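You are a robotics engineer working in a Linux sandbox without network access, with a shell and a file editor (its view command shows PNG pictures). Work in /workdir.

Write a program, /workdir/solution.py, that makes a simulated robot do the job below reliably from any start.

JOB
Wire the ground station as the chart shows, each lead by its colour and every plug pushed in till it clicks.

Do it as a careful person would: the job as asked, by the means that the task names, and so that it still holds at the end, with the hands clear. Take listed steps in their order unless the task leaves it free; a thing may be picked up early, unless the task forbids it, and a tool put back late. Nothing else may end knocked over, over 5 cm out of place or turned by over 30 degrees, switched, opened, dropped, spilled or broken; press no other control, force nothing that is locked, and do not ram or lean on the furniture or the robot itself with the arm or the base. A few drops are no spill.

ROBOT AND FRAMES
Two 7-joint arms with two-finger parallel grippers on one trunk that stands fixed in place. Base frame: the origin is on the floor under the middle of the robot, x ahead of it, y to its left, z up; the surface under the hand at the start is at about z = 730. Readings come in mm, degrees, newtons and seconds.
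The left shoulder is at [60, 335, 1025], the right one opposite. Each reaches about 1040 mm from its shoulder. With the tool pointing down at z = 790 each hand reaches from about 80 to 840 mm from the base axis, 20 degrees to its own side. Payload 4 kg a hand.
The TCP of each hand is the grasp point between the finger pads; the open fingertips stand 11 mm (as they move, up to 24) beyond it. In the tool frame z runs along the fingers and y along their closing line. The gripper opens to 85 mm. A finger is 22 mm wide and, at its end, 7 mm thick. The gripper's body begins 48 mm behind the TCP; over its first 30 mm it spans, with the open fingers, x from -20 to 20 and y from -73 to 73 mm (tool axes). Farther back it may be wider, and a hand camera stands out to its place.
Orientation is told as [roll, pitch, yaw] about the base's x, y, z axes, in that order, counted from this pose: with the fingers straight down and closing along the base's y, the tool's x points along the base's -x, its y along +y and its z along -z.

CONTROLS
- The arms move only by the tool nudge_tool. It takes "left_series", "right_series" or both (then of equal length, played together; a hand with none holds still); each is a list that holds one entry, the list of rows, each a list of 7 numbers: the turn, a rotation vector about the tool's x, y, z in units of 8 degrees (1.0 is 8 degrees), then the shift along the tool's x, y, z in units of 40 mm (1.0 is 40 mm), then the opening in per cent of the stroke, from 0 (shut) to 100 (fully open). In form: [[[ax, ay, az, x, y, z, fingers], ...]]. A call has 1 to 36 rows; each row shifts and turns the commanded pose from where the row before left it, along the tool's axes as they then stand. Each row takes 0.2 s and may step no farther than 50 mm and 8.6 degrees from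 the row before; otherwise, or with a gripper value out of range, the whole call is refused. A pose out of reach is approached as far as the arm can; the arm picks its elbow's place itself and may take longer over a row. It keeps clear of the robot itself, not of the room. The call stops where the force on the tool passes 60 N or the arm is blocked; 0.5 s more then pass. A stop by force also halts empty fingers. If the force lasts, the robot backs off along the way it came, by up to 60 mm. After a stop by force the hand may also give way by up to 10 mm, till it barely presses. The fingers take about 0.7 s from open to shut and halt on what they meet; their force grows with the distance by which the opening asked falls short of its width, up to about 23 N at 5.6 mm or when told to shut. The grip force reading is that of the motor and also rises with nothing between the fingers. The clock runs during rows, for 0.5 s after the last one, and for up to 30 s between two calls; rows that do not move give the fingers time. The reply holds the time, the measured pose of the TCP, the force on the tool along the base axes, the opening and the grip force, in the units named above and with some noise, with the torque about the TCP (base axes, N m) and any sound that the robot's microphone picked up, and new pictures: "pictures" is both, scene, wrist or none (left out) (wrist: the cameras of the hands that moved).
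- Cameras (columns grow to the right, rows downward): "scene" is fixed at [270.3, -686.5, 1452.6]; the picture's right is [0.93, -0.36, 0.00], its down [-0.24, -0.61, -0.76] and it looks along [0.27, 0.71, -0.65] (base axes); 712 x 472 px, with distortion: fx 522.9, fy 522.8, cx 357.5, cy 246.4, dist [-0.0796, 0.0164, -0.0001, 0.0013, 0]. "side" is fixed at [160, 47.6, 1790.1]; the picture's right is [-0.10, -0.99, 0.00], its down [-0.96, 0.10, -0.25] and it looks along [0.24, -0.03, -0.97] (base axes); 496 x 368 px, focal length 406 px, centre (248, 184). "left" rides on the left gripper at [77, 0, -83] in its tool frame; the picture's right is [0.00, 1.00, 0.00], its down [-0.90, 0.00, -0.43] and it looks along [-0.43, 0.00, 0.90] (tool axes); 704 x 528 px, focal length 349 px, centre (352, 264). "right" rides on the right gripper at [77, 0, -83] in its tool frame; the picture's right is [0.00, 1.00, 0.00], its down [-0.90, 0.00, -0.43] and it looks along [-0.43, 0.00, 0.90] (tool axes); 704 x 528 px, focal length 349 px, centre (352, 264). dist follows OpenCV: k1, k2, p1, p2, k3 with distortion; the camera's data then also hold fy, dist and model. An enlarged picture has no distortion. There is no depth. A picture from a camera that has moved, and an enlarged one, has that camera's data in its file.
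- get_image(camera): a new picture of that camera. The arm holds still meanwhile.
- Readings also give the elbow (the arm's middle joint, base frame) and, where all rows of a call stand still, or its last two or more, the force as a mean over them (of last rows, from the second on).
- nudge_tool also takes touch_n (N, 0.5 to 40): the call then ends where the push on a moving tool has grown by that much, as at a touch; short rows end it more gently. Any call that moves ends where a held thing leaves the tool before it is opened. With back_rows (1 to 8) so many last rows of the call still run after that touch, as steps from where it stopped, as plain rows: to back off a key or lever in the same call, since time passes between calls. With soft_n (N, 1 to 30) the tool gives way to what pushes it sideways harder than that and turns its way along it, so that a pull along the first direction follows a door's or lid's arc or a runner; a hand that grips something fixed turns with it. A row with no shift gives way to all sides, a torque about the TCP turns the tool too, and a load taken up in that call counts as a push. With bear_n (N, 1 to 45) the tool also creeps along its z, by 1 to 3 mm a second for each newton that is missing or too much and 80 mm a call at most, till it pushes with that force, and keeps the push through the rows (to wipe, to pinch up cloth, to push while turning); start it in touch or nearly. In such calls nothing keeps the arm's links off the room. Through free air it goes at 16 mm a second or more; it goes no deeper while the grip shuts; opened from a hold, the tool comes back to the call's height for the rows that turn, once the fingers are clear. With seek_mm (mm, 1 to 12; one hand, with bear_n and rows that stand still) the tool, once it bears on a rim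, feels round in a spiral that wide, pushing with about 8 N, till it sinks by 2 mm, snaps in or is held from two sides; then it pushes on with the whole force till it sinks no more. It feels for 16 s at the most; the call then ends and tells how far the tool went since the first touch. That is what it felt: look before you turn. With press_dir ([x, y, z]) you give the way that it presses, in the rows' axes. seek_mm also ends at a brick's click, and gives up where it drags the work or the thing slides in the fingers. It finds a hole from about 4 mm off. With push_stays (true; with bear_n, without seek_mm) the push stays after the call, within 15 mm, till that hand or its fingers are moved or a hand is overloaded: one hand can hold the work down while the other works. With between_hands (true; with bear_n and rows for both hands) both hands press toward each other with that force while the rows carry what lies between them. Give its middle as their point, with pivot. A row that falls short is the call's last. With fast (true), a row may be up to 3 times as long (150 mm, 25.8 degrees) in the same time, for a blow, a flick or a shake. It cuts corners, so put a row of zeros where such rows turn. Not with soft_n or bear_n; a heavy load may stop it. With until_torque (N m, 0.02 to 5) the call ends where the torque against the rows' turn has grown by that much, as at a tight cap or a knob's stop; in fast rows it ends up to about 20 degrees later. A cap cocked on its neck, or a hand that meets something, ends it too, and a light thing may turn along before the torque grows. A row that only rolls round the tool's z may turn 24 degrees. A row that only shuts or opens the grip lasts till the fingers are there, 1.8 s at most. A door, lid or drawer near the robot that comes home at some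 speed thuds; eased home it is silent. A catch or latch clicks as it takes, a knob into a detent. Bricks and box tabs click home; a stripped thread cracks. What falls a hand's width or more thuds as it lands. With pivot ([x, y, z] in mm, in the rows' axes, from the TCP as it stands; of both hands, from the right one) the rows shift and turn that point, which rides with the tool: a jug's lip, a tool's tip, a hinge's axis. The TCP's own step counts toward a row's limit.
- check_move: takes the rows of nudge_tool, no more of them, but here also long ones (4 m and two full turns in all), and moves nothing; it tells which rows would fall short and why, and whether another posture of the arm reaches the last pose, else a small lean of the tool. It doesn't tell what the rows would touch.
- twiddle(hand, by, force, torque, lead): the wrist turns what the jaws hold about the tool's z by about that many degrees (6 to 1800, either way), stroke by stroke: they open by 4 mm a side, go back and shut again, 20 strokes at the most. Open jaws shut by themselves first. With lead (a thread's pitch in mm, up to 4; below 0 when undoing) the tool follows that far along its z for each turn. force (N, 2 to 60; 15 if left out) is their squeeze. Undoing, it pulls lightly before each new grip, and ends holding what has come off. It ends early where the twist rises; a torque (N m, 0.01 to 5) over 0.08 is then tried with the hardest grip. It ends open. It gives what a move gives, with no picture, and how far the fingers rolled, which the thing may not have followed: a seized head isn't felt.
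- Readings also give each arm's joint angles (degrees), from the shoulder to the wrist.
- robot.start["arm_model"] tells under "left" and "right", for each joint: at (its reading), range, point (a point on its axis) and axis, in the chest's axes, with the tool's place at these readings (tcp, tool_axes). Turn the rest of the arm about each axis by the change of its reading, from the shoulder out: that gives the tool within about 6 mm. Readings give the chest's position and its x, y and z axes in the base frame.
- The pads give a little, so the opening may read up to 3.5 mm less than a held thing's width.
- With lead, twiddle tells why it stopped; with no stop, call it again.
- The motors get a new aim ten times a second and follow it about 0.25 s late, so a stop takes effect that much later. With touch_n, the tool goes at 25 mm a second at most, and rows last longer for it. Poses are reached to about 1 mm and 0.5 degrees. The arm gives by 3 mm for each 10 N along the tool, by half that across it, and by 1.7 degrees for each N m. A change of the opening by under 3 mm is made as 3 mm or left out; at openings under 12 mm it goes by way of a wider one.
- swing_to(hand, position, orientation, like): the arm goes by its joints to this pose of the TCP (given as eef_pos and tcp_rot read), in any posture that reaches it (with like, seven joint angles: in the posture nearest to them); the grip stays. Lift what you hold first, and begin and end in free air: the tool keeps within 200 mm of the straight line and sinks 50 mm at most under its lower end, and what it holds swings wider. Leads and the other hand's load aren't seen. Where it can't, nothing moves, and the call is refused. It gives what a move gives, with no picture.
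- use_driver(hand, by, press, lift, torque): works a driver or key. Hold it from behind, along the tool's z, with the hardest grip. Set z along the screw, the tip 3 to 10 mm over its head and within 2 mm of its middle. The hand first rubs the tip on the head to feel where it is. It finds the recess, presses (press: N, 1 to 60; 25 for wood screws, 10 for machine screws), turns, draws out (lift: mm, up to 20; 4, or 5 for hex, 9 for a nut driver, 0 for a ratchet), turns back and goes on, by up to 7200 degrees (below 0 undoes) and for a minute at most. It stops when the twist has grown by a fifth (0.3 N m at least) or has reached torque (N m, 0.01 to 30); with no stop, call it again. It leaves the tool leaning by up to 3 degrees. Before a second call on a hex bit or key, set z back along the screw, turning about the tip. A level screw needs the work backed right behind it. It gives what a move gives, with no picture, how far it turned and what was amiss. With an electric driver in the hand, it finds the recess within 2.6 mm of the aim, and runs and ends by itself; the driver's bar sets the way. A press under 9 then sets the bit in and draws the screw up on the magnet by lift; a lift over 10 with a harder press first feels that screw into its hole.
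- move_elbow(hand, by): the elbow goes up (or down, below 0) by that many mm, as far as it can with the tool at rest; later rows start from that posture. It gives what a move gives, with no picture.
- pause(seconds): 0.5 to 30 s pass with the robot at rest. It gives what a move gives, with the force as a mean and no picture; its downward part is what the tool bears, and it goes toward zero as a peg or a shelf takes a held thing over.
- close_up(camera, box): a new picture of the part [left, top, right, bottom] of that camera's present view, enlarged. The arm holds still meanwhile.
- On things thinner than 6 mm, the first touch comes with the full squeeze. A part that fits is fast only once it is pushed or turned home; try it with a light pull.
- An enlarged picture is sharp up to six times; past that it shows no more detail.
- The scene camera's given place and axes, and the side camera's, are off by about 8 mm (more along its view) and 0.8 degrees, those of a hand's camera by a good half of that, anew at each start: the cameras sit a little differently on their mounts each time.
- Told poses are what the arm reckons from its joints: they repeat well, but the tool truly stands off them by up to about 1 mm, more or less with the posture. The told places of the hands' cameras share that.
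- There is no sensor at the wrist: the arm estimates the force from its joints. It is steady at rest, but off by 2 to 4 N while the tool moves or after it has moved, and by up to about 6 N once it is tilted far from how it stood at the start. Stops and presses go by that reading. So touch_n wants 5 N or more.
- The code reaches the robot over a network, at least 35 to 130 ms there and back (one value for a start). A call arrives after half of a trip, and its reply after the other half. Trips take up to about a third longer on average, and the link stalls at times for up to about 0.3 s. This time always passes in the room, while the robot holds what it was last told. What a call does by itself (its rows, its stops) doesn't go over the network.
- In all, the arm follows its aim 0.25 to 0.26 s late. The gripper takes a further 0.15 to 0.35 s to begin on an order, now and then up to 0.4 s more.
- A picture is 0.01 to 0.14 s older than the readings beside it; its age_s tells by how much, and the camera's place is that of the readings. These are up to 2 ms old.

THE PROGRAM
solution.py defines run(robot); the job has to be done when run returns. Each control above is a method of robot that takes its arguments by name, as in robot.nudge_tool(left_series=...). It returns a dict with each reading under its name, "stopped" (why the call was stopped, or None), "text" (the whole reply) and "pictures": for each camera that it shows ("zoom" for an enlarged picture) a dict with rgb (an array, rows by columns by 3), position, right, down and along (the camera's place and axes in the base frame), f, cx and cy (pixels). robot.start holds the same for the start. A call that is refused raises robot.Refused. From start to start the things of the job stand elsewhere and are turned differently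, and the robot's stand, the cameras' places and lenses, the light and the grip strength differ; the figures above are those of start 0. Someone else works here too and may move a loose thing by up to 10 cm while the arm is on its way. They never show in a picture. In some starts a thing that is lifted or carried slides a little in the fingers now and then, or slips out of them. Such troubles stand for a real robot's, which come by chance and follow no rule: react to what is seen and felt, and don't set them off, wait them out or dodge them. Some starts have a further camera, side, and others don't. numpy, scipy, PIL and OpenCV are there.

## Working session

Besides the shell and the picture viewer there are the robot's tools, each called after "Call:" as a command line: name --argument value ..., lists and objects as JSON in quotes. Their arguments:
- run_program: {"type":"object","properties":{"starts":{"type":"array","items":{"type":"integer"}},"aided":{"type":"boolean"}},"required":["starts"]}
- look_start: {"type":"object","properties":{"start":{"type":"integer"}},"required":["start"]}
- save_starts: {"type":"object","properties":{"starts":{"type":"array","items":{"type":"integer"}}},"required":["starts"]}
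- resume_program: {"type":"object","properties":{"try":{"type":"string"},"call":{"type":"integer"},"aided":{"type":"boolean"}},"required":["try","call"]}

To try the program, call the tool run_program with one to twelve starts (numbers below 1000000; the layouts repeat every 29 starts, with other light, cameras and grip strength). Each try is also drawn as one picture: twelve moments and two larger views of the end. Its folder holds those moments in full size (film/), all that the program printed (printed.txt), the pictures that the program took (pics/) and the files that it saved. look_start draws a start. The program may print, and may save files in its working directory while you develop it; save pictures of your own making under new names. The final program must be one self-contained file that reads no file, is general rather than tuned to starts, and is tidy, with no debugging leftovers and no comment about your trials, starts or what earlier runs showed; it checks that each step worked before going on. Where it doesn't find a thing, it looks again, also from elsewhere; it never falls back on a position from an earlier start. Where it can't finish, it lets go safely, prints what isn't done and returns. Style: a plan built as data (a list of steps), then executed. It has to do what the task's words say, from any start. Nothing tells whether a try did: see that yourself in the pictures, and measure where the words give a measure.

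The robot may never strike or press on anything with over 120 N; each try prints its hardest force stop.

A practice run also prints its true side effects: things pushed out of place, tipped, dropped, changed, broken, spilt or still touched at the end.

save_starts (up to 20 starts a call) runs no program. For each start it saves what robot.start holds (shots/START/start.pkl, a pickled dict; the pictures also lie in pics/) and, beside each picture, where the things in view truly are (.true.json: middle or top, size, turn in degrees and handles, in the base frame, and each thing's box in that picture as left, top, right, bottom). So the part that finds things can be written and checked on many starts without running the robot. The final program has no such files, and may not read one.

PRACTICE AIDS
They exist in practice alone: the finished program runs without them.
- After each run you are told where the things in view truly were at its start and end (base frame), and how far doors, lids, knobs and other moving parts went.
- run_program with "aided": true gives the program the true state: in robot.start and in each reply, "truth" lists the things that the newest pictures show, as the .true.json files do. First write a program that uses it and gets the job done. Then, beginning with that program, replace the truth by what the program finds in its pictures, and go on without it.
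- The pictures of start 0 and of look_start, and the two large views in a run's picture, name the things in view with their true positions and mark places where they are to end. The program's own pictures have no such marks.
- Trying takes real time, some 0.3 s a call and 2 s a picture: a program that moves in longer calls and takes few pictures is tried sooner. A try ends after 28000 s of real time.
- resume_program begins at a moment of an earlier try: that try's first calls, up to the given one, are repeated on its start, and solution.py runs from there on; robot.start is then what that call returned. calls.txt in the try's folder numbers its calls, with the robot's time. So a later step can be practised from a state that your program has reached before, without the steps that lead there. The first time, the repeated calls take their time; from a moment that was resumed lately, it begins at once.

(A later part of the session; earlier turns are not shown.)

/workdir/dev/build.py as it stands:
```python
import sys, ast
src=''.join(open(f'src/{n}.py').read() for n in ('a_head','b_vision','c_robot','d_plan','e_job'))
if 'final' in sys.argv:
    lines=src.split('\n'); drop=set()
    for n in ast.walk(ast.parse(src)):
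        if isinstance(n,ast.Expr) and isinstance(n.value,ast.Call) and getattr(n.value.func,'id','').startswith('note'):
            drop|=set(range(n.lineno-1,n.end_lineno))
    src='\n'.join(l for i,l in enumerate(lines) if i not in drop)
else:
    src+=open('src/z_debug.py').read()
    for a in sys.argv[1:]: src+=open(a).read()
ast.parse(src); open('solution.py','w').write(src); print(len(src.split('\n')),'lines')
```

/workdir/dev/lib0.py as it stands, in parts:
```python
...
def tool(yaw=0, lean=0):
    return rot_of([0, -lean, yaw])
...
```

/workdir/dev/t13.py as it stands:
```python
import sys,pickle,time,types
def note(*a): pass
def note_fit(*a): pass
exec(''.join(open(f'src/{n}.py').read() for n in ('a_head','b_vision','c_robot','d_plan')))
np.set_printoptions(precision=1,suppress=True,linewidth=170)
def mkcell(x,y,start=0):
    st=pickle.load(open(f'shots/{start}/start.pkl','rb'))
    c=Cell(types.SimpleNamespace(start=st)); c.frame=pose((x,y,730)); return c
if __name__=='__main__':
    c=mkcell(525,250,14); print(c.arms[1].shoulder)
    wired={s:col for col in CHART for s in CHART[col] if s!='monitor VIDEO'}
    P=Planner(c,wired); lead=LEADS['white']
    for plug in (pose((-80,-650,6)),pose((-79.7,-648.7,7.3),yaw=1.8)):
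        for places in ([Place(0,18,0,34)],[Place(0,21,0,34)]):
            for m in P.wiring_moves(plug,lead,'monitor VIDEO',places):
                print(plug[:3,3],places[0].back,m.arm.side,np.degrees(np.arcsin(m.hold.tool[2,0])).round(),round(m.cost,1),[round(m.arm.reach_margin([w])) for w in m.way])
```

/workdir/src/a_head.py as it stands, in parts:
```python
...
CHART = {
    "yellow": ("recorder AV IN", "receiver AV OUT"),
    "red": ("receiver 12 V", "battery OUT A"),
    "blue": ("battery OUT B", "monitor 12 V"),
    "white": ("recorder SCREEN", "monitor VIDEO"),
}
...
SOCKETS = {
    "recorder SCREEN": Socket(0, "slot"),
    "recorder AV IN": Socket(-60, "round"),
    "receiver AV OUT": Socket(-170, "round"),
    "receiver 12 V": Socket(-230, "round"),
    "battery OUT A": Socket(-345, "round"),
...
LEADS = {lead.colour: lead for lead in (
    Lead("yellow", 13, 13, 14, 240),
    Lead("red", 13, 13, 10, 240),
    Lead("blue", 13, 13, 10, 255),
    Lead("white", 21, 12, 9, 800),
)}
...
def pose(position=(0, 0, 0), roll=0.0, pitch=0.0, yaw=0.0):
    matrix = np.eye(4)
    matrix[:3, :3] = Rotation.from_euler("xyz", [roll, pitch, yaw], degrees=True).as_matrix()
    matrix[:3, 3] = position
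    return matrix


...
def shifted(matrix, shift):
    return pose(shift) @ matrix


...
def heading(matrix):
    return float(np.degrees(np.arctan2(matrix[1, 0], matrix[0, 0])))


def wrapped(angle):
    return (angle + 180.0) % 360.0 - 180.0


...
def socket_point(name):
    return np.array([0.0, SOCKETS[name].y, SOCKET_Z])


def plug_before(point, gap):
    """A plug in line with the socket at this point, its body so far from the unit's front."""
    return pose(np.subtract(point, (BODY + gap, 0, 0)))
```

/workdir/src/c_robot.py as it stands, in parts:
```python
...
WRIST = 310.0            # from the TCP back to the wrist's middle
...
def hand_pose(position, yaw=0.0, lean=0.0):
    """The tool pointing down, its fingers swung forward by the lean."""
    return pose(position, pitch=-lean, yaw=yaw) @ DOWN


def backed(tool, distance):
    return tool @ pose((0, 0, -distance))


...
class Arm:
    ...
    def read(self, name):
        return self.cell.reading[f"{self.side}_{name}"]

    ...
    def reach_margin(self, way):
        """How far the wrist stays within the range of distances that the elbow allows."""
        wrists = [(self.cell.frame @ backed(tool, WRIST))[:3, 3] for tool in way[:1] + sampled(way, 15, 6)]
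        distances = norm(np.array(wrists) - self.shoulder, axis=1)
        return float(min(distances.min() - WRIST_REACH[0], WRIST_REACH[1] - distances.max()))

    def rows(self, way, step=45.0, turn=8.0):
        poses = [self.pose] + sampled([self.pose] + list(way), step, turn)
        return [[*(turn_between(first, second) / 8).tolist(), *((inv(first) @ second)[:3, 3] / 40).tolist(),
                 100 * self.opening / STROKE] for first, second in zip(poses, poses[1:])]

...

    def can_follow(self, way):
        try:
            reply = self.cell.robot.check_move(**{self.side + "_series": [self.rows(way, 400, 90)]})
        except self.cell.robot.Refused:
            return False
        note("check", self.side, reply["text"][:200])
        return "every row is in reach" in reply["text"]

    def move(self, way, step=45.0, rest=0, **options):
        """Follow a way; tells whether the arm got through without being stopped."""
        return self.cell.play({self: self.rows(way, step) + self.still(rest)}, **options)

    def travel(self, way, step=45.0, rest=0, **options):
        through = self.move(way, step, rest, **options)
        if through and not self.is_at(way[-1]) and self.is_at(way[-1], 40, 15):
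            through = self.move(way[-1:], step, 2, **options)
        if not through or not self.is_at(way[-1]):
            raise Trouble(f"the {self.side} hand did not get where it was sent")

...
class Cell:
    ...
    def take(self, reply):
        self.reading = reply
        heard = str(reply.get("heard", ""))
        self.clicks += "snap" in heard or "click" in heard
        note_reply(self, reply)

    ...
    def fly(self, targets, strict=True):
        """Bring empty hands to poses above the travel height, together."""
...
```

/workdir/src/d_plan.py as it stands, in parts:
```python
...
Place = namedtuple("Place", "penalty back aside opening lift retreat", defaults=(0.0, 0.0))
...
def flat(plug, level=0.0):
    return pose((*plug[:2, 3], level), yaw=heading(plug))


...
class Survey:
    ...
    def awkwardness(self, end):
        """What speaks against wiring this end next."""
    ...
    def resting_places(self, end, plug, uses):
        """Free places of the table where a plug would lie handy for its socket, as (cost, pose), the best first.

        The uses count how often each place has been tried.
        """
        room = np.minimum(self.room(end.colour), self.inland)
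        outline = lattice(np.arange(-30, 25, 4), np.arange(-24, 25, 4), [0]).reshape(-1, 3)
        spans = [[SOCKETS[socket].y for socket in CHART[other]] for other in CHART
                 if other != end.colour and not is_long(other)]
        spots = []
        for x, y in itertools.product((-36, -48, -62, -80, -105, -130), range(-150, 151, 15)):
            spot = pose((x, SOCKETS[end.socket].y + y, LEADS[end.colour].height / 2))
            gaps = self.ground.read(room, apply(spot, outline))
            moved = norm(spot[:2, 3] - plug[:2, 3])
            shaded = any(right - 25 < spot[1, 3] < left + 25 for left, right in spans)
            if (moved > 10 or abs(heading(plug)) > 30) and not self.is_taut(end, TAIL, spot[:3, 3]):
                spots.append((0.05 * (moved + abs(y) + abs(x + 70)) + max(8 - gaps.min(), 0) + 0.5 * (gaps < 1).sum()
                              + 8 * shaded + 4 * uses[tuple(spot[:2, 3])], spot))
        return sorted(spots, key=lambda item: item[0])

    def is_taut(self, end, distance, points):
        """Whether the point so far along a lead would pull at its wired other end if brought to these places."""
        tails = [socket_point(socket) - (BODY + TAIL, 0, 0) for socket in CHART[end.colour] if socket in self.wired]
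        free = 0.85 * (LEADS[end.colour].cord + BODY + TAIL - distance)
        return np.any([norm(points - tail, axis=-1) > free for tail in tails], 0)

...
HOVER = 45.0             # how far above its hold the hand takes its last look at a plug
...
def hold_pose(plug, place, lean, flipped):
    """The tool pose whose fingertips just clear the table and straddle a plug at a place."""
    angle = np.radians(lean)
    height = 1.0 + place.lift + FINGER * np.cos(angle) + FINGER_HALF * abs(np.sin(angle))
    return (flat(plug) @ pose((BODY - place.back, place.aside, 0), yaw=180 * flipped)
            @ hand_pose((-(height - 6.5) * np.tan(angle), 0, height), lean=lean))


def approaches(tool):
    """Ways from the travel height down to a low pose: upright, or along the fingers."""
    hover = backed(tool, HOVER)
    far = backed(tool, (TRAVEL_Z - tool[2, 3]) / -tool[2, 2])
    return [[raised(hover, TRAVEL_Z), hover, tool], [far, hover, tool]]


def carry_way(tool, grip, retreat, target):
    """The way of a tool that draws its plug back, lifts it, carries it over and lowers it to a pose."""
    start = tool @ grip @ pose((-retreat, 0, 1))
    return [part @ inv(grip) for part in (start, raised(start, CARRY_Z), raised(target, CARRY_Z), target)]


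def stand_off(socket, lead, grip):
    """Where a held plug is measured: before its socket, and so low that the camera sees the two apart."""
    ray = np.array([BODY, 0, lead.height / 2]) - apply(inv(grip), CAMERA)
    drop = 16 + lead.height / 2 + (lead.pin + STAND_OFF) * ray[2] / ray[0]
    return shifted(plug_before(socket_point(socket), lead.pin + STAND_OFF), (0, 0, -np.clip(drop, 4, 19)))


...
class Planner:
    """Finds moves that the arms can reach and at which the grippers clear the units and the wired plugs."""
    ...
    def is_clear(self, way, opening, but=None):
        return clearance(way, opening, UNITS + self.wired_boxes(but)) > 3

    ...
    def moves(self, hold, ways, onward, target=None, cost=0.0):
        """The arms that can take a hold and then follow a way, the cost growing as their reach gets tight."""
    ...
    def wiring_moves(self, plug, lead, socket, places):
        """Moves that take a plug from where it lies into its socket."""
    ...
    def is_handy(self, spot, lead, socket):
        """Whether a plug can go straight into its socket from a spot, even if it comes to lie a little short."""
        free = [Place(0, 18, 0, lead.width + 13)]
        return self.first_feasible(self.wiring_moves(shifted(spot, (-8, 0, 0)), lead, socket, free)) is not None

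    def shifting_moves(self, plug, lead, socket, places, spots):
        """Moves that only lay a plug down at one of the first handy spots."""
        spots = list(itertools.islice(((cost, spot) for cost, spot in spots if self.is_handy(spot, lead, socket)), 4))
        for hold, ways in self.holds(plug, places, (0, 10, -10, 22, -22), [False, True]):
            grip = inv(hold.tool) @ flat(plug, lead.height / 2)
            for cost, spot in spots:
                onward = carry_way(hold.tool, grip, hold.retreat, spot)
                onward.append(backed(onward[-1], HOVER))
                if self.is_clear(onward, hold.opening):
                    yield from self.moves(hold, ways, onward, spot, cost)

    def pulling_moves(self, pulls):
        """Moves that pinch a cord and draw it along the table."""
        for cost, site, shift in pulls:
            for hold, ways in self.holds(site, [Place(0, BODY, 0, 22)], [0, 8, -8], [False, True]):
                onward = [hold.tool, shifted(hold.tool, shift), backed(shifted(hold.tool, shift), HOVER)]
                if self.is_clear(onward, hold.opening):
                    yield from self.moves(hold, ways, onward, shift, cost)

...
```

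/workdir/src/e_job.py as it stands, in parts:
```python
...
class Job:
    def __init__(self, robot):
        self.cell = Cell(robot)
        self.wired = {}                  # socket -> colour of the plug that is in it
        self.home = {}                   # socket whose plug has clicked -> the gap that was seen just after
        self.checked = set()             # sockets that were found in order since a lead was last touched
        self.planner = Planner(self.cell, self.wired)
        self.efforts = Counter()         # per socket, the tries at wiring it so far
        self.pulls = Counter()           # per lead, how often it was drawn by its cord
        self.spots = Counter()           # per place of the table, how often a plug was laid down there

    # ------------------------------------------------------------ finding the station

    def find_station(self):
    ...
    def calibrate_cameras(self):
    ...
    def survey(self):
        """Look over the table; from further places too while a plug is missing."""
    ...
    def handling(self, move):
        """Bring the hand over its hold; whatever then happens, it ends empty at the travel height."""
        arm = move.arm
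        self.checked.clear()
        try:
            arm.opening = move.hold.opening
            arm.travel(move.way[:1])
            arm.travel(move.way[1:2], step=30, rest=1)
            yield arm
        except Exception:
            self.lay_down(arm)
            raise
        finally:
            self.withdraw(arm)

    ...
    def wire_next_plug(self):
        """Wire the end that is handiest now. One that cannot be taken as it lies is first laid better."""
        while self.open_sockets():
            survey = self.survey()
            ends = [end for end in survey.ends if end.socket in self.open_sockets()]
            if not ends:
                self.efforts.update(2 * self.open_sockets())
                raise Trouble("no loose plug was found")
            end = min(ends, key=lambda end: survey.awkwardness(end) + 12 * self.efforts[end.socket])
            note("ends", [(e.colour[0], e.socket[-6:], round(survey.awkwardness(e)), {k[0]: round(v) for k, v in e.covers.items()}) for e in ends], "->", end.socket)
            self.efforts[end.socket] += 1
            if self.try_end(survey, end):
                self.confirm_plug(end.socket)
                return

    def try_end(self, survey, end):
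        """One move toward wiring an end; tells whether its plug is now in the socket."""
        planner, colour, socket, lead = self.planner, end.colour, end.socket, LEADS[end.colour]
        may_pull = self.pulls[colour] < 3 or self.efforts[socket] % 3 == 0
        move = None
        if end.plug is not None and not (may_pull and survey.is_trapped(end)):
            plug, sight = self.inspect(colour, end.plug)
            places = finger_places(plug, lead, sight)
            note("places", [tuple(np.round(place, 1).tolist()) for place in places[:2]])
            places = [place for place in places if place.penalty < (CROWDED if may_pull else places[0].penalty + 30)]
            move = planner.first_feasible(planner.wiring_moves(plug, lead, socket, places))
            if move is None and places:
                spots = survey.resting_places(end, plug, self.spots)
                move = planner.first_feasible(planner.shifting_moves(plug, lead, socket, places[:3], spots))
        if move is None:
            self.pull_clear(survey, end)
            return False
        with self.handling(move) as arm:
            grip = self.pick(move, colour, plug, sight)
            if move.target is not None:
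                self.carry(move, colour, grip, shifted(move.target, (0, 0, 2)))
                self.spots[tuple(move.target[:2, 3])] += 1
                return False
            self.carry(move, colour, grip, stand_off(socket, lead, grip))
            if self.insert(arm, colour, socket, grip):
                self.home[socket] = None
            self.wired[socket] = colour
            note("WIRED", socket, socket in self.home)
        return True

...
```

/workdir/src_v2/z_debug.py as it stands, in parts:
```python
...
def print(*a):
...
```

View /tmp/m.png

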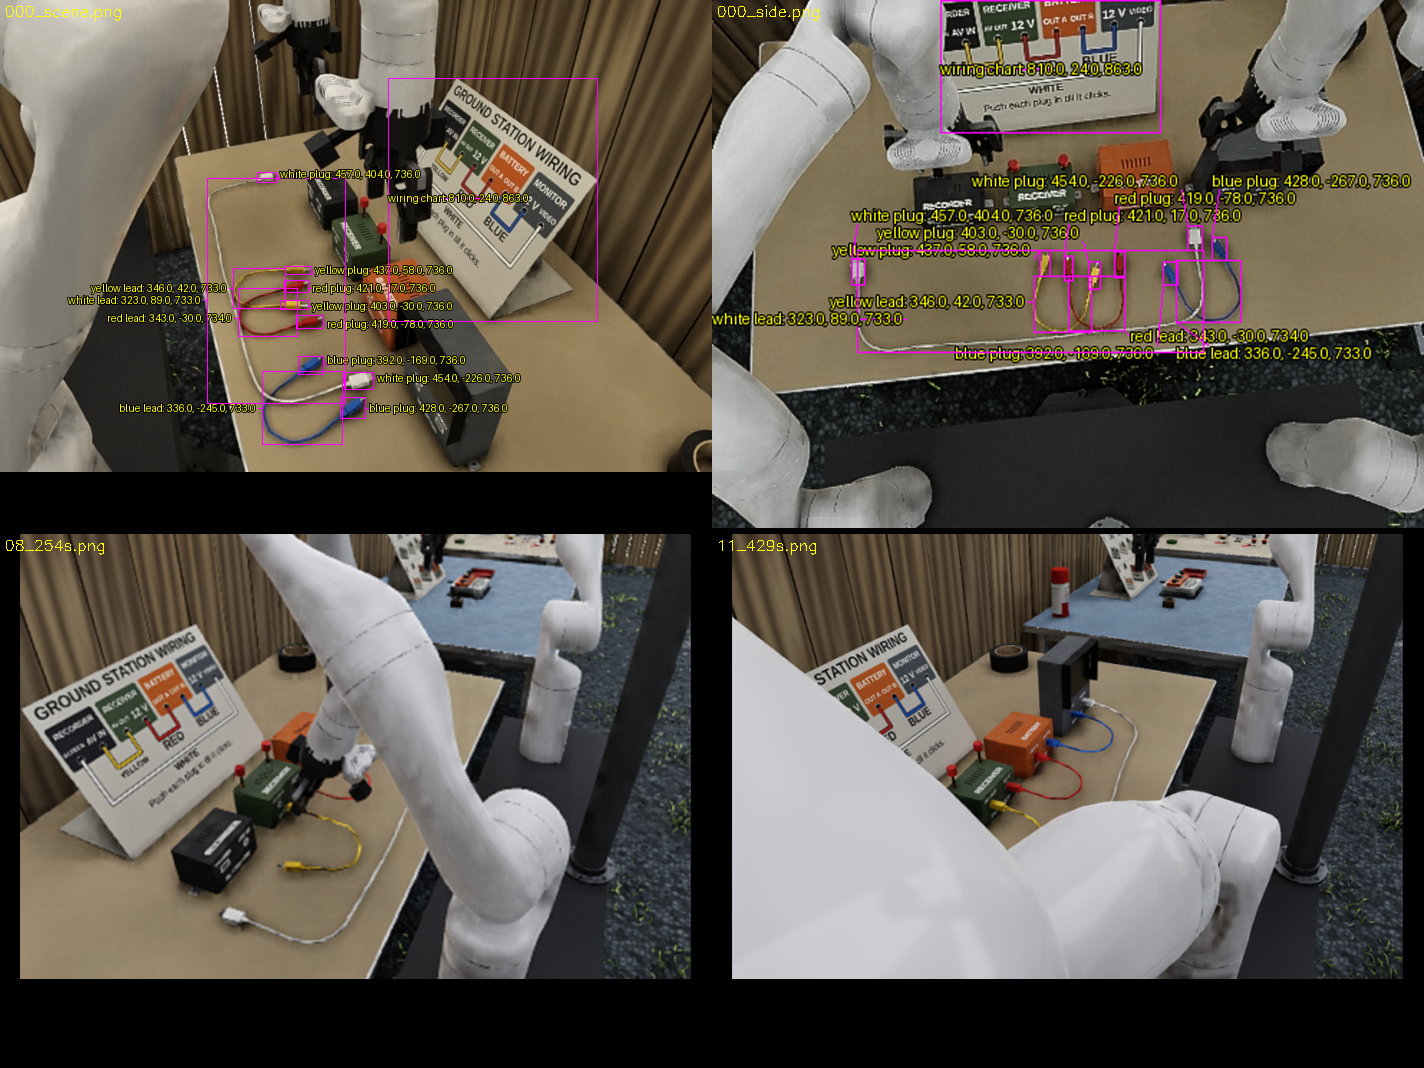

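```bash
cd /workdir; cat > dev/x_park.py <<'E'
def _run(robot):
    job=Job(robot); job.find_station(); job.calibrate_cameras(); cell=job.cell
    L,R=cell.arms; lead=LEADS['white']; sock='monitor VIDEO'
    home=plug_before(socket_point(sock),0)
    for park in ((400,-580,1060),(250,-600,1060)):
        cell.fly({R: inv(cell.frame)@hand_pose(park), L:L.parking})
        print('PARK',park,R.read('elbow'),R.read('joint angles'))
        for lean in (30,35,40):
          for x in (-44,-62,-90,-130):
            out=[]
            for y in (-520,-565,-610,-640):
                plug=pose((x,y,6)); tool=hold_pose(plug,Place(0,18,0,34),lean,False)
                grip=inv(tool)@plug
                on=carry_way(tool,grip,0,stand_off(sock,lead,grip))+[home@inv(grip)]; on.append(backed(on[-1],45))
                ways=approaches(tool); ways.append([shifted(ways[0][0],(0,150,0))]+ways[0][1:])
                s=''
                for w in ways:
                    t=robot.check_move(left_series=[L.rows(w+on,400,90)])['text']
                    s+='.' if 'every row' in t else 'A' if 'other arm' in t else 'B' if 'body' in t else 'J' if 'joint' in t else 'r'
                    if w is ways[2] and s[-1]!='.': s+=t.split('row ')[1][:2]
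                out.append(f"{s:6s}{L.reach_margin(ways[2]+on):4.0f}")
            print(lean,x,' | '.join(out))
E
python3 dev/build.py dev/x_park.py
```

```text
1627 lines
```

Call:
run_program --starts '[3]' --aided true

```text
start 3: the program ran to its end; ended at 58 s after 308 calls; force stops 0; side effects: none; picture: runs/015_start3/film.png
truly, at the start (base frame, mm): yellow lead middle [343.0, 146.0, 733.0]; yellow plug middle [435.0, 139.0, 736.0], turned -125.0 degrees; yellow plug middle [380.0, 61.0, 736.0], turned -125.0 degrees; red lead middle [320.0, -106.0, 733.0]; red plug middle [365.0, -28.0, 736.0], turned -62.0 degrees; red plug middle [410.0, -111.0, 736.0], turned -62.0 degrees; blue lead middle [241.0, -247.0, 734.0]; blue plug middle [309.0, -182.0, 737.0], turned -79.0 degrees; blue plug middle [327.0, -284.0, 736.0], turned -80.0 degrees; white lead middle [271.0, -55.0, 733.0]; white plug middle [414.0, 258.0, 736.0], turned -93.0 degrees; white plug middle [386.0, -371.0, 736.0], turned -92.0 degrees
truly, at the end (base frame, mm): yellow lead middle [343.0, 146.0, 733.0]; yellow plug middle [435.0, 139.0, 736.0], turned -125.0 degrees; yellow plug middle [380.0, 61.0, 736.0], turned -125.0 degrees; red lead middle [320.0, -106.0, 733.0]; red plug middle [365.0, -28.0, 736.0], turned -62.0 degrees; red plug middle [410.0, -111.0, 736.0], turned -62.0 degrees; blue lead middle [241.0, -247.0, 734.0]; blue plug middle [309.0, -182.0, 737.0], turned -79.0 degrees; blue plug middle [327.0, -284.0, 736.0], turned -80.0 degrees; white lead middle [271.0, -55.0, 733.0]; white plug middle [414.0, 258.0, 736.0], turned -93.0 degrees; white plug middle [386.0, -371.0, 736.0], turned -92.0 degrees
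PARK (400, -580, 1060) [103.0, -650.0, 1294.1] [95.8, -51.0, 75.3, 87.0, 50.7, 103.4, 166.8]
30 -44 JBJ2,   -5 | JBJ2,   -5 | J.J2,   -5 | JBJ3,  -26
30 -62 JBB2    -5 | JBB2    -5 | JAB2    -5 | JBJ2,  -22
30 -90 BB.     -5 | BBB2    -5 | BBB2,   -5 | JBB3,  -15
30 -130 BBA3    -5 | ABB2,   -5 | BBB3,   -5 | BBB3,   -8
35 -44 BBB2     3 | JBB2     3 | JBB2     3 | JBB3,  -19
35 -62 BBB2     3 | .BB2     3 | BBB2,    3 | BBB3,  -15
35 -90 BBA3     3 | BBB2,    3 | BBB2,    3 | BBB3,   -9
35 -130 BBA3,    3 | BBB2,    3 | BBB3,    3 | BBB3,   -4
40 -44 BBB3    10 | BBB2,   10 | BBB2,   10 | BBB3,  -13
40 -62 BBB3    10 | BBB2,   10 | BBB2,   10 | BBB3,  -10
40 -90 BBA3    10 | BBB2,   10 | BBB3,   10 | BBB3,   -5
40 -130 BBB3,   10 | BBB2,   10 | ABB3,   10 | BBB3,   -0
PARK (250, -600, 1060) [-47.1, -652.1, 1274.0] [70.2, -54.4, 59.1, 101.9, 46.9, 106.5, 171.3]
30 -44 JBJ2,   -5 | JBJ2,   -5 | J.J2,   -5 | JJJ3,  -26
30 -62 JBB2    -5 | JBB2    -5 | J.B2    -5 | JJJ3,  -22
30 -90 BBB3    -5 | .BB2    -5 | .AB2    -5 | JAB3   -15
30 -130 BB.     -5 | BBB2,   -5 | BBB3,   -5 | BBB3,   -8
35 -44 BBB2     3 | JBB2     3 | JBB2     3 | JBB3,  -19
35 -62 BBB2     3 | BBB2     3 | BBB2     3 | BBB3   -15
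35 -90 BB.      3 | ABB2,    3 | BBB2,    3 | BBB3,   -9
35 -130 BBA3     3 | BBB2,    3 | ABB3,    3 | BBB3,   -4
40 -44 BBB2    10 | BBB2,   10 | BBB2,   10 | BBB3,  -13
40 -62 BB.     10 | BBB2,   10 | BBB2,   10 | BBB3,  -10
40 -90 BBA3    10 | BBB2,   10 | BBB3,   10 | BBB3,   -5
40 -130 BBA3,   10 | BBB2,   10 | BBB3,   10 | BBB3,   -0
```

```bash
cd /workdir; cat > dev/x_park.py <<'E'
def _run(robot):
    job=Job(robot); job.find_station(); job.calibrate_cameras(); cell=job.cell
    L,R=cell.arms; lead=LEADS['white']; sock='monitor VIDEO'
    home=plug_before(socket_point(sock),0)
    B=lambda p,lean=0,yaw=0: inv(cell.frame)@hand_pose(p,yaw,lean)
    def table(via):
        for lean in (35,40):
          for x in (-44,-80,-130):
            out=[]
            for y in (-520,-565,-610):
                plug=pose((x,y,6)); tool=hold_pose(plug,Place(0,18,0,34),lean,False)
                grip=inv(tool)@plug
                on=carry_way(tool,grip,0,stand_off(sock,lead,grip))+[home@inv(grip)]; on.append(backed(on[-1],45))
                ways=approaches(tool)[:1]; ways.append([shifted(ways[0][0],(0,150,0))]+ways[0][1:])
                s=''
                for w in ways:
                    t=robot.check_move(left_series=[L.rows(via+w+on,400,90)])['text']
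                    s+='. ' if 'every row' in t else ('A' if 'other arm' in t else 'B' if 'body' in t else 'J' if 'joint' in t else 'r')+t.split('row ')[1][:1]
                out.append(f"{s:5s}")
            print(lean,x,' | '.join(out))
    cell.fly({R:R.parking, L:L.parking})
    print('parked',L.read('elbow'),L.read('joint angles'))
    print('via (560,100)'); table([B((560,100,1030))])
    for p,lean in (((480,100,1030),0),((450,-100,980),15)):
        cell.fly({L:B(p,lean)}); print('at',p,L.read('elbow'),L.read('joint angles')); table([])
    cell.take(robot.move_elbow(hand='left',by=150)); print('up',L.read('elbow'),L.read('joint angles')); table([])
E
python3 dev/build.py dev/x_park.py
```

```text
1631 lines
```

Call:
run_program --starts '[3]' --aided true

```text
start 3: the program ran to its end; ended at 48 s after 166 calls; force stops 0; side effects: none; picture: runs/016_start3/film.png
truly, at the start (base frame, mm): yellow lead middle [343.0, 146.0, 733.0]; yellow plug middle [435.0, 139.0, 736.0], turned -125.0 degrees; yellow plug middle [380.0, 61.0, 736.0], turned -125.0 degrees; red lead middle [320.0, -106.0, 733.0]; red plug middle [365.0, -28.0, 736.0], turned -62.0 degrees; red plug middle [410.0, -111.0, 736.0], turned -62.0 degrees; blue lead middle [241.0, -247.0, 734.0]; blue plug middle [309.0, -182.0, 737.0], turned -79.0 degrees; blue plug middle [327.0, -284.0, 736.0], turned -80.0 degrees; white lead middle [271.0, -55.0, 733.0]; white plug middle [414.0, 258.0, 736.0], turned -93.0 degrees; white plug middle [386.0, -371.0, 736.0], turned -92.0 degrees
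truly, at the end (base frame, mm): yellow lead middle [343.0, 146.0, 733.0]; yellow plug middle [435.0, 139.0, 736.0], turned -125.0 degrees; yellow plug middle [380.0, 61.0, 736.0], turned -125.0 degrees; red lead middle [320.0, -106.0, 733.0]; red plug middle [365.0, -28.0, 736.0], turned -62.0 degrees; red plug middle [410.0, -111.0, 736.0], turned -62.0 degrees; blue lead middle [241.0, -247.0, 734.0]; blue plug middle [309.0, -182.0, 737.0], turned -79.0 degrees; blue plug middle [327.0, -284.0, 736.0], turned -80.0 degrees; white lead middle [271.0, -55.0, 733.0]; white plug middle [414.0, 258.0, 736.0], turned -93.0 degrees; white plug middle [386.0, -371.0, 736.0], turned -92.0 degrees; wiring chart middle [780.0, 127.0, 863.0], turned -90.0 degrees
parked [137.9, 686.0, 1235.1] [-75.4, 60.7, -114.7, 84.0, 60.8, 114.5, 158.7]
via (560,100)
35 -44 . .   | . .   | . .  
35 -80 . .   | A5A4  | A5A4 
35 -130 A5A4  | A5A4  | A5A5 
40 -44 . .   | A5A4  | A5A4 
40 -80 A5A4  | A5A4  | A5A4 
40 -130 A5A4  | A4A4  | A4A5 
at (480, 100, 1030) [360.2, 387.1, 1315.0] [-8.8, 47.3, -82.6, 76.4, 46.9, 94.0, 113.7]
35 -44 . .   | . .   | . .  
35 -80 . .   | A3A2  | A3A2 
35 -130 A3A2  | A3A2  | A3A2 
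40 -44 . .   | A3A2  | A3A2 
40 -80 A3A2  | A3A2  | A3A2 
40 -130 A3A2  | A2A2  | A2A2 
at (450, -100, 980) [357.0, 213.9, 1299.8] [23.1, 50.0, -68.7, 73.2, 60.9, 84.6, 91.9]
35 -44 . .   | . .   | . .  
35 -80 . .   | A2A2  | A2A2 
35 -130 A2A2  | A2A2  | A2A2 
40 -44 . .   | A2A2  | A2A2 
40 -80 A2A2  | A2A2  | A2A2 
40 -130 A2A2  | A1A2  | A1A2 
up [222.9, 162.2, 1373.9] [47.2, 34.0, -12.1, 74.4, 21.3, 65.0, 115.4]
35 -44 . .   | . .   | . .  
35 -80 . .   | A2A2  | A2A2 
35 -130 A2A2  | A2A2  | A2A2 
40 -44 . .   | A2A2  | A2A2 
40 -80 A2A2  | A2A2  | A2A2 
40 -130 A2A2  | A1A2  | A1A2
```

```bash
cd /workdir; for s in 1 14 0; do echo == $s; awk '/-> monitor VIDEO/{f=1} f' runs/014_start$s/log.txt | grep "ends\|move\|WIRED\|PRINT\|inspect white\|grip change" | grep -v "yaw 0.00 cost.* None" | cut -c1-150 | head -36; done
```

```text
== 1
[159   270] ends [('b', ' OUT B', 21, {'w': 164}), ('b', 'r 12 V', 19, {'w': 155}), ('w', ' VIDEO', 17, {'b': 345})] -> monitor VIDEO
[161   276] inspect white [-125.2 -619.1    7.4] [-0.   0.5  5.1] score 0.99 share 0.92 err [-2.9 -0.5  1.5] -0 tilt 90
[167   296] move right lean 0.00 yaw 3.00 cost 8.58 open 22 [-7.8 44.3  0. ]
[183   337] ends [('b', ' OUT B', 21, {'w': 158}), ('b', 'r 12 V', 19, {'w': 160}), ('w', ' VIDEO', 17, {'b': 282})] -> monitor 12 V
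[187   350] move left lean -30.00 yaw 29.44 cost 13.91 open 26 None
[194   371]   grip change [-1.4  0.2  0.1] [-0.2 -1.4  0.6] socket [0.  0.2 0.1]
[201   380] WIRED monitor 12 V True
[211   396] ends [('b', ' OUT B', 37, {'w': 107}), ('w', ' VIDEO', 17, {'b': 387})] -> monitor VIDEO
[213   404] inspect white [-131.4 -579.3    7.1] [ 0.   0.6 29.2] score 0.97 share 0.86 err [-2.9  0.1  1.3] 0 tilt 90
[218   404] move right lean 0.00 yaw 28.50 cost 8.45 open 22 [ 22.5 -39.    0. ]
[234   458] ends [('b', ' OUT B', 37, {'w': 107}), ('w', ' VIDEO', 17, {'b': 387})] -> battery OUT B
[241   465] move right lean 0.00 yaw 77.30 cost 28.64 open 26 [ -80.  -405.     6.5]
[255   499] ends [('b', ' OUT B', 12, {'w': 122}), ('w', ' VIDEO', 17, {'b': 365})] -> battery OUT B
[258   506] move right lean -25.00 yaw 19.88 cost -0.67 open 26 None
[265   522]   grip change [-0.5 -0.1  0.3] [-0.4  0.8  0.2] socket [0.  0.4 0.9]
[271   530] WIRED battery OUT B True
[281   542] ends [('w', ' VIDEO', -3, {'r': 460, 'b': 354})] -> monitor VIDEO
[283   548] inspect white [-101.5 -624.2    7.5] [-0.   0.7 -6.8] score 1.00 share 1.00 err [-2.1 -0.6  1.7] 0 tilt 90
[288   548] move right lean 0.00 yaw -10.00 cost 6.60 open 22 [ 7.8 44.3  0. ]
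[304   601] ends [('w', ' VIDEO', -3, {'r': 456, 'b': 355})] -> monitor VIDEO
[306   606] inspect white [ -93.7 -580.8    7.4] [0.  0.7 1.8] score 1.00 share 1.00 err [-2.2 -0.2  1.6] -0 tilt 90
[312   634] move left lean -22.00 yaw 1.76 cost 39.91 open 34 [ -36. -490.    6.]
[326   668] ends [('w', ' VIDEO', -3, {'r': 439, 'b': 350})] -> monitor VIDEO
[328   673] inspect white [ -40.  -490.4    7.2] [ 0.1  0.6 22.9] score 1.00 share 0.79 err [-2.3 -1.1 -0.6] -0 tilt 80
[334   690] move right lean 8.00 yaw 39.50 cost 21.90 open 22 [-103.4  -37.6    0. ]
[350   726] ends [('w', ' VIDEO', -3, {'r': 485, 'b': 382})] -> monitor VIDEO
[352   731] inspect white [-143.3 -526.6    7.4] [ 0.1  0.6 39.4] score 0.96 share 0.87 err [-2.6 -1.2  1.5] 0 tilt 90
[357   731] move right lean 0.00 yaw 40.00 cost 10.75 open 22 [-22.5 -39.    0. ]
[373   784] ends [('w', ' VIDEO', -3, {'r': 487, 'b': 383})] -> monitor VIDEO
[375   790] inspect white [-157.5 -574.7    7.2] [-0.   0.6  7.7] score 0.98 share 0.87 err [-2.1 -0.1  1.4] -0 tilt 90
[382   822] move left lean -22.00 yaw 7.65 cost 46.55 open 34 [ -36. -475.    6.]
[396   856] ends [('w', ' VIDEO', -3, {'r': 397, 'b': 323})] -> monitor VIDEO
[398   861] inspect white [ -42.  -474.3    7.4] [ 0.1  0.6 23.7] score 1.00 share 0.87 err [-2.3 -1.   0.5] -0 tilt 87
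[399   861] move right lean -30.00 yaw 23.66 cost 18.04 open 33 None
[406   882]   grip change [-0.4 -0.3  0.3] [ 0.4 -0.3 -0. ] socket [0.  0.5 1.1]
[412   890] WIRED monitor VIDEO True
== 14
[197   333] ends [('w', 'SCREEN', 6, {}), ('w', ' VIDEO', 4, {})] -> monitor VIDEO
[199   340] inspect white [-167.5 -574.2    7.1] [  0.7   0.1 -21. ] score 1.00 share 0.62 err [-1.1 -1.7 -2.6] 0 tilt 90
[205   361] move right lean 0.00 yaw -21.04 cost 13.20 open 34 [ -62. -715.    6.]
[219   398] ends [('w', 'SCREEN', 5, {}), ('w', ' VIDEO', 6, {})] -> recorder SCREEN
[221   402] inspect white [-204.6   11.6    7.1] [ 0.2  0.6 52.1] score 0.95 share 0.86 err [-1.3 -0.6  1.3] 0 tilt 90
[222   402] move left lean -25.00 yaw 52.14 cost 2.52 open 34 None
[229   425]   grip change [ 1.   0.3 -0.7] [-0.3 -0.3  0.4] socket [0.  0.  0.3]
[235   434] WIRED recorder SCREEN True
[245   446] ends [('w', ' VIDEO', -3, {})] -> monitor VIDEO
[247   451] inspect white [ -64.3 -710.1    6.8] [  0.1   0.2 -26.4] score 0.96 share 0.53 err [ 4.4 -3.3  1.1] -0 tilt 90
[248   451] move right lean -28.00 yaw -26.38 cost 23.04 open 34 None
[255   471]   grip change [-1.2  0.   0.9] [-0.1 -4.9 -0.1] socket [ 0.  -0.3  0.1]
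[258   477] PRINT wire_next_plug: the white plug sits badly in the fingers
[264   482] ends [('w', ' VIDEO', -3, {})] -> monitor VIDEO
[266   488] inspect white [ -65.9 -610.1    7.6] [-0.1  0.7  6.6] score 1.00 share 1.00 err [-0.4 -0.6  1.9] -0 tilt 90
[271   488] move right lean -22.00 yaw 6.57 cost 14.00 open 34 [ -36. -670.    6.]
[285   538] ends [('w', ' VIDEO', -3, {})] -> monitor VIDEO
[287   543] inspect white [ -34.7 -669.6    7.7] [-0.   0.2 -7.5] score 1.00 share 1.00 err [-1.1 -0.9  2. ] 1 tilt 90
[288   543] move right lean -28.00 yaw -7.54 cost 13.46 open 34 None
[295   561]   grip change [-0.8  0.2  0.3] [ 0.   0.1 -0.3] socket [ 0.  -0.4  0.2]
[301   569] WIRED monitor VIDEO True
[320   593] PRINT All leads are wired.
== 0
[ 24    21] ends [('y', ' AV IN', 198, {'r': 210}), ('y', 'AV OUT', 211, {'r': 100}), ('r', 'r 12 V', 9, {}), ('r', ' OUT A', 9, {}), ('b', ' OUT B', 
[ 26    31] inspect white [ -70.6 -475.6    7.6] [-0.   0.5 -1.5] score 0.98 share 0.87 err [-1.  -0.4  2.5] 0 tilt 90
[ 31    31] move right lean -22.00 yaw -1.49 cost 22.82 open 33 [ -36. -670.    6.]
[ 45    78] ends [('y', ' AV IN', 198, {'r': 210}), ('y', 'AV OUT', 211, {'r': 100}), ('r', 'r 12 V', 9, {}), ('r', ' OUT A', 9, {}), ('b', ' OUT B', 
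[ 47    88] inspect white [-97.5  93.2   7.3] [ 0.1  0.6 50.4] score 0.95 share 0.86 err [-0.2 -1.   2.2] -1 tilt 90
[ 48    88] move left lean -25.00 yaw 50.36 cost -1.25 open 34 None
[ 55   107]   grip change [ 1.3 -0.4 -0.6] [-0.1  0.5  0. ] socket [0.  0.4 0.7]
[ 61   115] WIRED recorder SCREEN True
[ 71   127] ends [('y', ' AV IN', 198, {'r': 211}), ('y', 'AV OUT', 211, {'r': 104}), ('r', 'r 12 V', 9, {}), ('r', ' OUT A', 9, {}), ('b', ' OUT B', 
[ 74   136] move right lean -25.00 yaw -0.63 cost -1.25 open 26 None
[ 81   153]   grip change [-0.1 -1.2  0.4] [-0.  -0.4 -0. ] socket [0.  0.  0.1]
[ 87   162] WIRED battery OUT A True
[ 97   174] ends [('y', ' AV IN', 192, {'r': 271}), ('y', 'AV OUT', 217, {'r': 42}), ('r', 'r 12 V', 1, {}), ('b', ' OUT B', 20, {'w': 57}), ('b', 'r 
[100   182] move left lean -25.00 yaw 30.12 cost -0.34 open 26 None
[107   199]   grip change [-1.  -0.1 -0.1] [-0.6 -0.2  0.5] socket [0.  0.1 0.3]
[113   207] WIRED receiver 12 V True
[123   220] ends [('y', ' AV IN', 99, {'r': 300}), ('y', 'AV OUT', 161, {'r': 13}), ('b', ' OUT B', 20, {'w': 58}), ('b', 'r 12 V', 20, {'w': 84}), ('
[125   228] inspect white [ -36.2 -670.4    7.3] [  0.1   0.4 -21.8] score 0.97 share 0.87 err [-0.6 -1.1  2.2] 0 tilt 90
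[126   228] move right lean -30.00 yaw -21.76 cost 11.73 open 34 None
[133   246]   grip change [-0.9  0.4  0. ] [ 0.1 -0.   0.1] socket [0.  0.3 0.2]
[139   254] WIRED monitor VIDEO True
[149   266] ends [('y', ' AV IN', 99, {'r': 303}), ('y', 'AV OUT', 161, {'r': 13}), ('b', ' OUT B', 0, {'w': 68}), ('b', 'r 12 V', 0, {'w': 88})] -> m
[153   279] move left lean -35.00 yaw 20.08 cost 19.12 open 26 None
[160   298]   grip change [ 0.6 -0.1  0.8] [-0.6  0.5  0.4] socket [0.  0.4 0. ]
[167   309] WIRED monitor 12 V True
[177   324] ends [('y', ' AV IN', 99, {'r': 303}), ('y', 'AV OUT', 161, {'r': 13}), ('b', ' OUT B', -8, {'w': 103})] -> battery OUT B
[180   330] move right lean -16.00 yaw 47.65 cost 1.31 open 26 None
[187   350]   grip change [-0.6 -0.3  0.6] [ 0.1  0.3 -0. ] socket [0.  0.1 0.1]
[193   358] WIRED battery OUT B True
[203   369] ends [('y', ' AV IN', 99, {'r': 303}), ('y', 'AV OUT', 61, {})] -> receiver AV OUT
[207   381] move left lean 0.00 yaw -22.50 cost 15.58 open 22 [ 19.1 108.3   0. ]
[223   410] ends [('y', ' AV IN', 59, {}), ('y', 'AV OUT', 60, {})] -> recorder AV IN
[226   414] move left lean 0.00 yaw -65.50 cost 13.72 open 22 [-34.5  28.9   0. ]
[242   440] ends [('y', ' AV IN', -1, {}), ('y', 'AV OUT', 60, {})] -> recorder AV IN
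[245   444] move left lean 0.00 yaw -71.50 cost 18.64 open 22 [-37.5 -65.    0. ]
[261   472] ends [('y', ' AV IN', 59, {}), ('y', 'AV OUT', 61, {})] -> receiver AV OUT
```

```bash
cd /workdir; python3 - <<'E'
def sub(f,a,b,n=1):
    s=open(f).read(); assert s.count(a)>=1,(f,a); s=s.replace(a,b) if n==0 else s.replace(a,b,n); open(f,'w').write(s)
s=open('src/d_plan.py').read()
i=s.index('    def shifting_moves'); j=s.index('    def pulling_moves')
s=s[:i]+'''    def laying_moves(self, holds, plug, lead, spot, cost):
        """Moves that take a plug by one of the holds and lay it down at a spot."""
        for hold, ways in holds:
            onward = carry_way(hold.tool, inv(hold.tool) @ flat(plug, lead.height / 2), hold.retreat, spot)
            onward.append(backed(onward[-1], HOVER))
            if self.is_clear(onward, hold.opening):
                yield from self.moves(hold, ways, onward, spot, cost)

    def shifting_moves(self, plug, lead, socket, places, spots):
        """Moves that only bring a plug to one of the first few handy spots at which it can be laid down."""
        holds = list(self.holds(plug, places, (0, 10, -10, 22, -22), [False, True]))
        groups = (list(self.laying_moves(holds, plug, lead, spot, cost))
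                  for cost, spot in spots if holds and self.is_handy(spot, lead, socket))
        return sum(itertools.islice(filter(None, groups), 4), [])

'''+s[j:]
open('src/d_plan.py','w').write(s)
sub('src/d_plan.py','''        for x, y in itertools.product((-36, -48, -62, -80, -105, -130), range(-150, 151, 15)):
            spot = pose((x, SOCKETS[end.socket].y + y, LEADS[end.colour].height / 2))
''','''        outward = 30 if end.socket == CHART[end.colour][0] else -30
        for x, y, yaw in itertools.product((-36, -48, -62, -80, -105), range(-120, 121, 15), (0, outward)):
            spot = pose((x, SOCKETS[end.socket].y + y, LEADS[end.colour].height / 2), yaw=yaw)
''')
sub('src/d_plan.py','''(moved > 10 or abs(heading(plug)) > 30) and''','''(moved > 10 or abs(wrapped(heading(plug) - yaw)) > 25) and''')
sub('src/d_plan.py','''spots.append((0.05 * (moved + abs(y) + abs(x + 70)) + max(8 - gaps.min(), 0) + 0.5 * (gaps < 1).sum()
                              + 8 * shaded + 4 * uses[tuple(spot[:2, 3])], spot))''','''spots.append((0.05 * (moved + abs(y) + abs(x + 70) + abs(yaw)) + max(8 - gaps.min(), 0)
                              + 0.5 * (gaps < 1).sum() + 8 * shaded + 4 * uses[tuple(spot[:2, 3])], spot))''')
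sub('src/c_robot.py','''    def can_follow(self, way):
        try:
            reply = self.cell.robot.check_move(**{self.side + "_series": [self.rows(way, 400, 90)]})''','''    def route(self, tool):
        """The way to a pose at the travel height. A long one leads round the front, to keep the elbow off the trunk."""
        front = inv(self.cell.frame) @ hand_pose((490, 100 * self.sign, 1040))
        crosses = self.sign * self.pose[1, 3] - 150 > self.sign * front[1, 3] > self.sign * tool[1, 3]
        return [front, tool] if crosses else [tool]

    def can_follow(self, way):
        rows = self.rows(self.route(way[0]) + way[1:], 400, 90)
        try:
            reply = self.cell.robot.check_move(**{self.side + "_series": [rows]})''')
sub('src/e_job.py','arm.travel(move.way[:1])','arm.travel(arm.route(move.way[0]))')
sub('src/e_job.py','''        self.spots = Counter()           # per place of the table, how often a plug was laid down there
''','''        self.spots = Counter()           # per place of the table, how often a plug was laid down there
        self.prepared = None             # the socket for which a plug has just been laid ready
''')
sub('src/e_job.py','''            end = min(ends, key=lambda end: survey.awkwardness(end) + 12 * self.efforts[end.socket])
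''','''            end = min(ends, key=lambda end: survey.awkwardness(end) + 12 * self.efforts[end.socket]
                      - 20 * (end.socket == self.prepared))
            self.prepared = None
''')
sub('src/e_job.py','''                self.spots[tuple(move.target[:2, 3])] += 1
''','''                self.spots[tuple(move.target[:2, 3])] += 1
                self.prepared = socket
''')
E
cat > dev/t16.py <<'E'
exec(open('dev/t13.py').read().split("if __name__")[0])
lead=LEADS['white']
for X,Y in ((474.2,248.7),(524.3,249.5)):
    c=mkcell(X,Y,3)
    wired={s:col for col in CHART for s in CHART[col] if s!='monitor VIDEO'}
    P=Planner(c,wired)
    print(X,Y)
    plug=pose((-120,-620,6),yaw=5)
    places=[Place(abs(b-18)*.6,b,0,34) for b in (18,15,21)]
    holds=list(P.holds(plug, places, (0, 10, -10, 22, -22), [False, True]))
    t=time.time()
    for yaw in (0,-30):
      for x in (-36,-48,-62,-80,-105):
        out=[]
        for y in (-550,-580,-610,-640,-670,-700):
            spot=pose((x,y,6),yaw=yaw)
            ms=sorted(P.wiring_moves(shifted(spot,(-8,0,0)),lead,'monitor VIDEO',places[:1]),key=lambda m:m.cost)
            s=''
            if ms:
                w=(c.frame@backed(ms[0].hold.tool,WRIST))[:3,3]
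                s=f"{ms[0].arm.side[0]}{-np.degrees(np.arcsin(ms[0].hold.tool[2,0])):.0f}:{ms[0].cost:3.0f} d{norm((w-c.arms[1].shoulder)[:2]):3.0f} {len(list(P.laying_moves(holds,plug,lead,spot,0)))}"
            out.append(f"{s:16s}")
        print(yaw,x,' | '.join(out))
    print(time.time()-t)
E
python3 dev/t16.py
```

```text
474.2 248.7
0 -36                  | l40: 24 d150 0   | l40: 25 d153 0   |                  |                  |                 
0 -48 l40: 24 d142 0   | l40: 24 d138 0   | l40: 25 d141 0   |                  |                  |                 
0 -62 l40: 24 d128 0   | l40: 24 d124 0   | l40: 25 d127 0   |                  |                  |                 
0 -80 l40: 24 d111 6   | l40: 24 d106 6   | l40: 25 d110 6   |                  |                  |                 
0 -105 l40: 24 d 87 8   | l40: 24 d 81 8   | l40: 25 d 86 8   |                  |                  |                 
-30 -36                  |                  |                  | l40: 25 d187 0   | l40: 25 d181 0   | l40: 26 d180 0  
-30 -48                  |                  | l40: 25 d186 0   | l40: 25 d175 0   | l40: 25 d169 0   | l40: 26 d168 0  
-30 -62 l40: 24 d209 0   | l40: 24 d190 0   | l40: 25 d174 0   | l40: 25 d162 0   | l40: 25 d155 0   | l40: 26 d154 0  
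-30 -80 l40: 24 d196 6   | l40: 24 d176 0   | l40: 25 d158 6   | l40: 25 d145 6   | l40: 25 d137 6   | l40: 26 d136 6  
-30 -105 l40: 24 d180 10  | l40: 24 d157 10  | l40: 25 d138 10  | l40: 25 d122 12  | l40: 25 d113 12  | l40: 26 d111 12 
28.82945156097412
524.3 249.5
0 -36                  |                  |                  |                  | r30: 17 d264 0   | r30: 12 d276 6  
0 -48                  |                  |                  |                  |                  | r30: 15 d265 6  
0 -62                  |                  |                  |                  |                  |                 
0 -80                  |                  |                  |                  |                  |                 
0 -105                  |                  |                  |                  |                  |                 
-30 -36                  |                  |                  | r30: 12 d274 0   | r30: 12 d272 0   | r30: 12 d274 0  
-30 -48                  |                  | r30: 13 d267 0   | r30: 16 d262 0   | r30: 20 d260 0   | r30: 19 d262 0  
-30 -62 r30: 12 d273 0   | r30: 13 d261 0   |                  |                  |                  |                 
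-30 -80 r30: 15 d257 12  |                  |                  |                  |                  |                 
-30 -105                  |                  |                  |                  |                  |                 
20.03812837600708
```

```bash
cd /workdir; sed -i 's/free = 0.85 \* (LEADS\[end.colour\].cord + BODY + TAIL - distance)/free = 0.92 * (LEADS[end.colour].cord + BODY + TAIL - distance) - 18/' src/d_plan.py; grep -n "free = 0" src/d_plan.py; python3 dev/build.py
```

```text
149:        free = 0.92 * (LEADS[end.colour].cord + BODY + TAIL - distance) - 18
1621 lines
```

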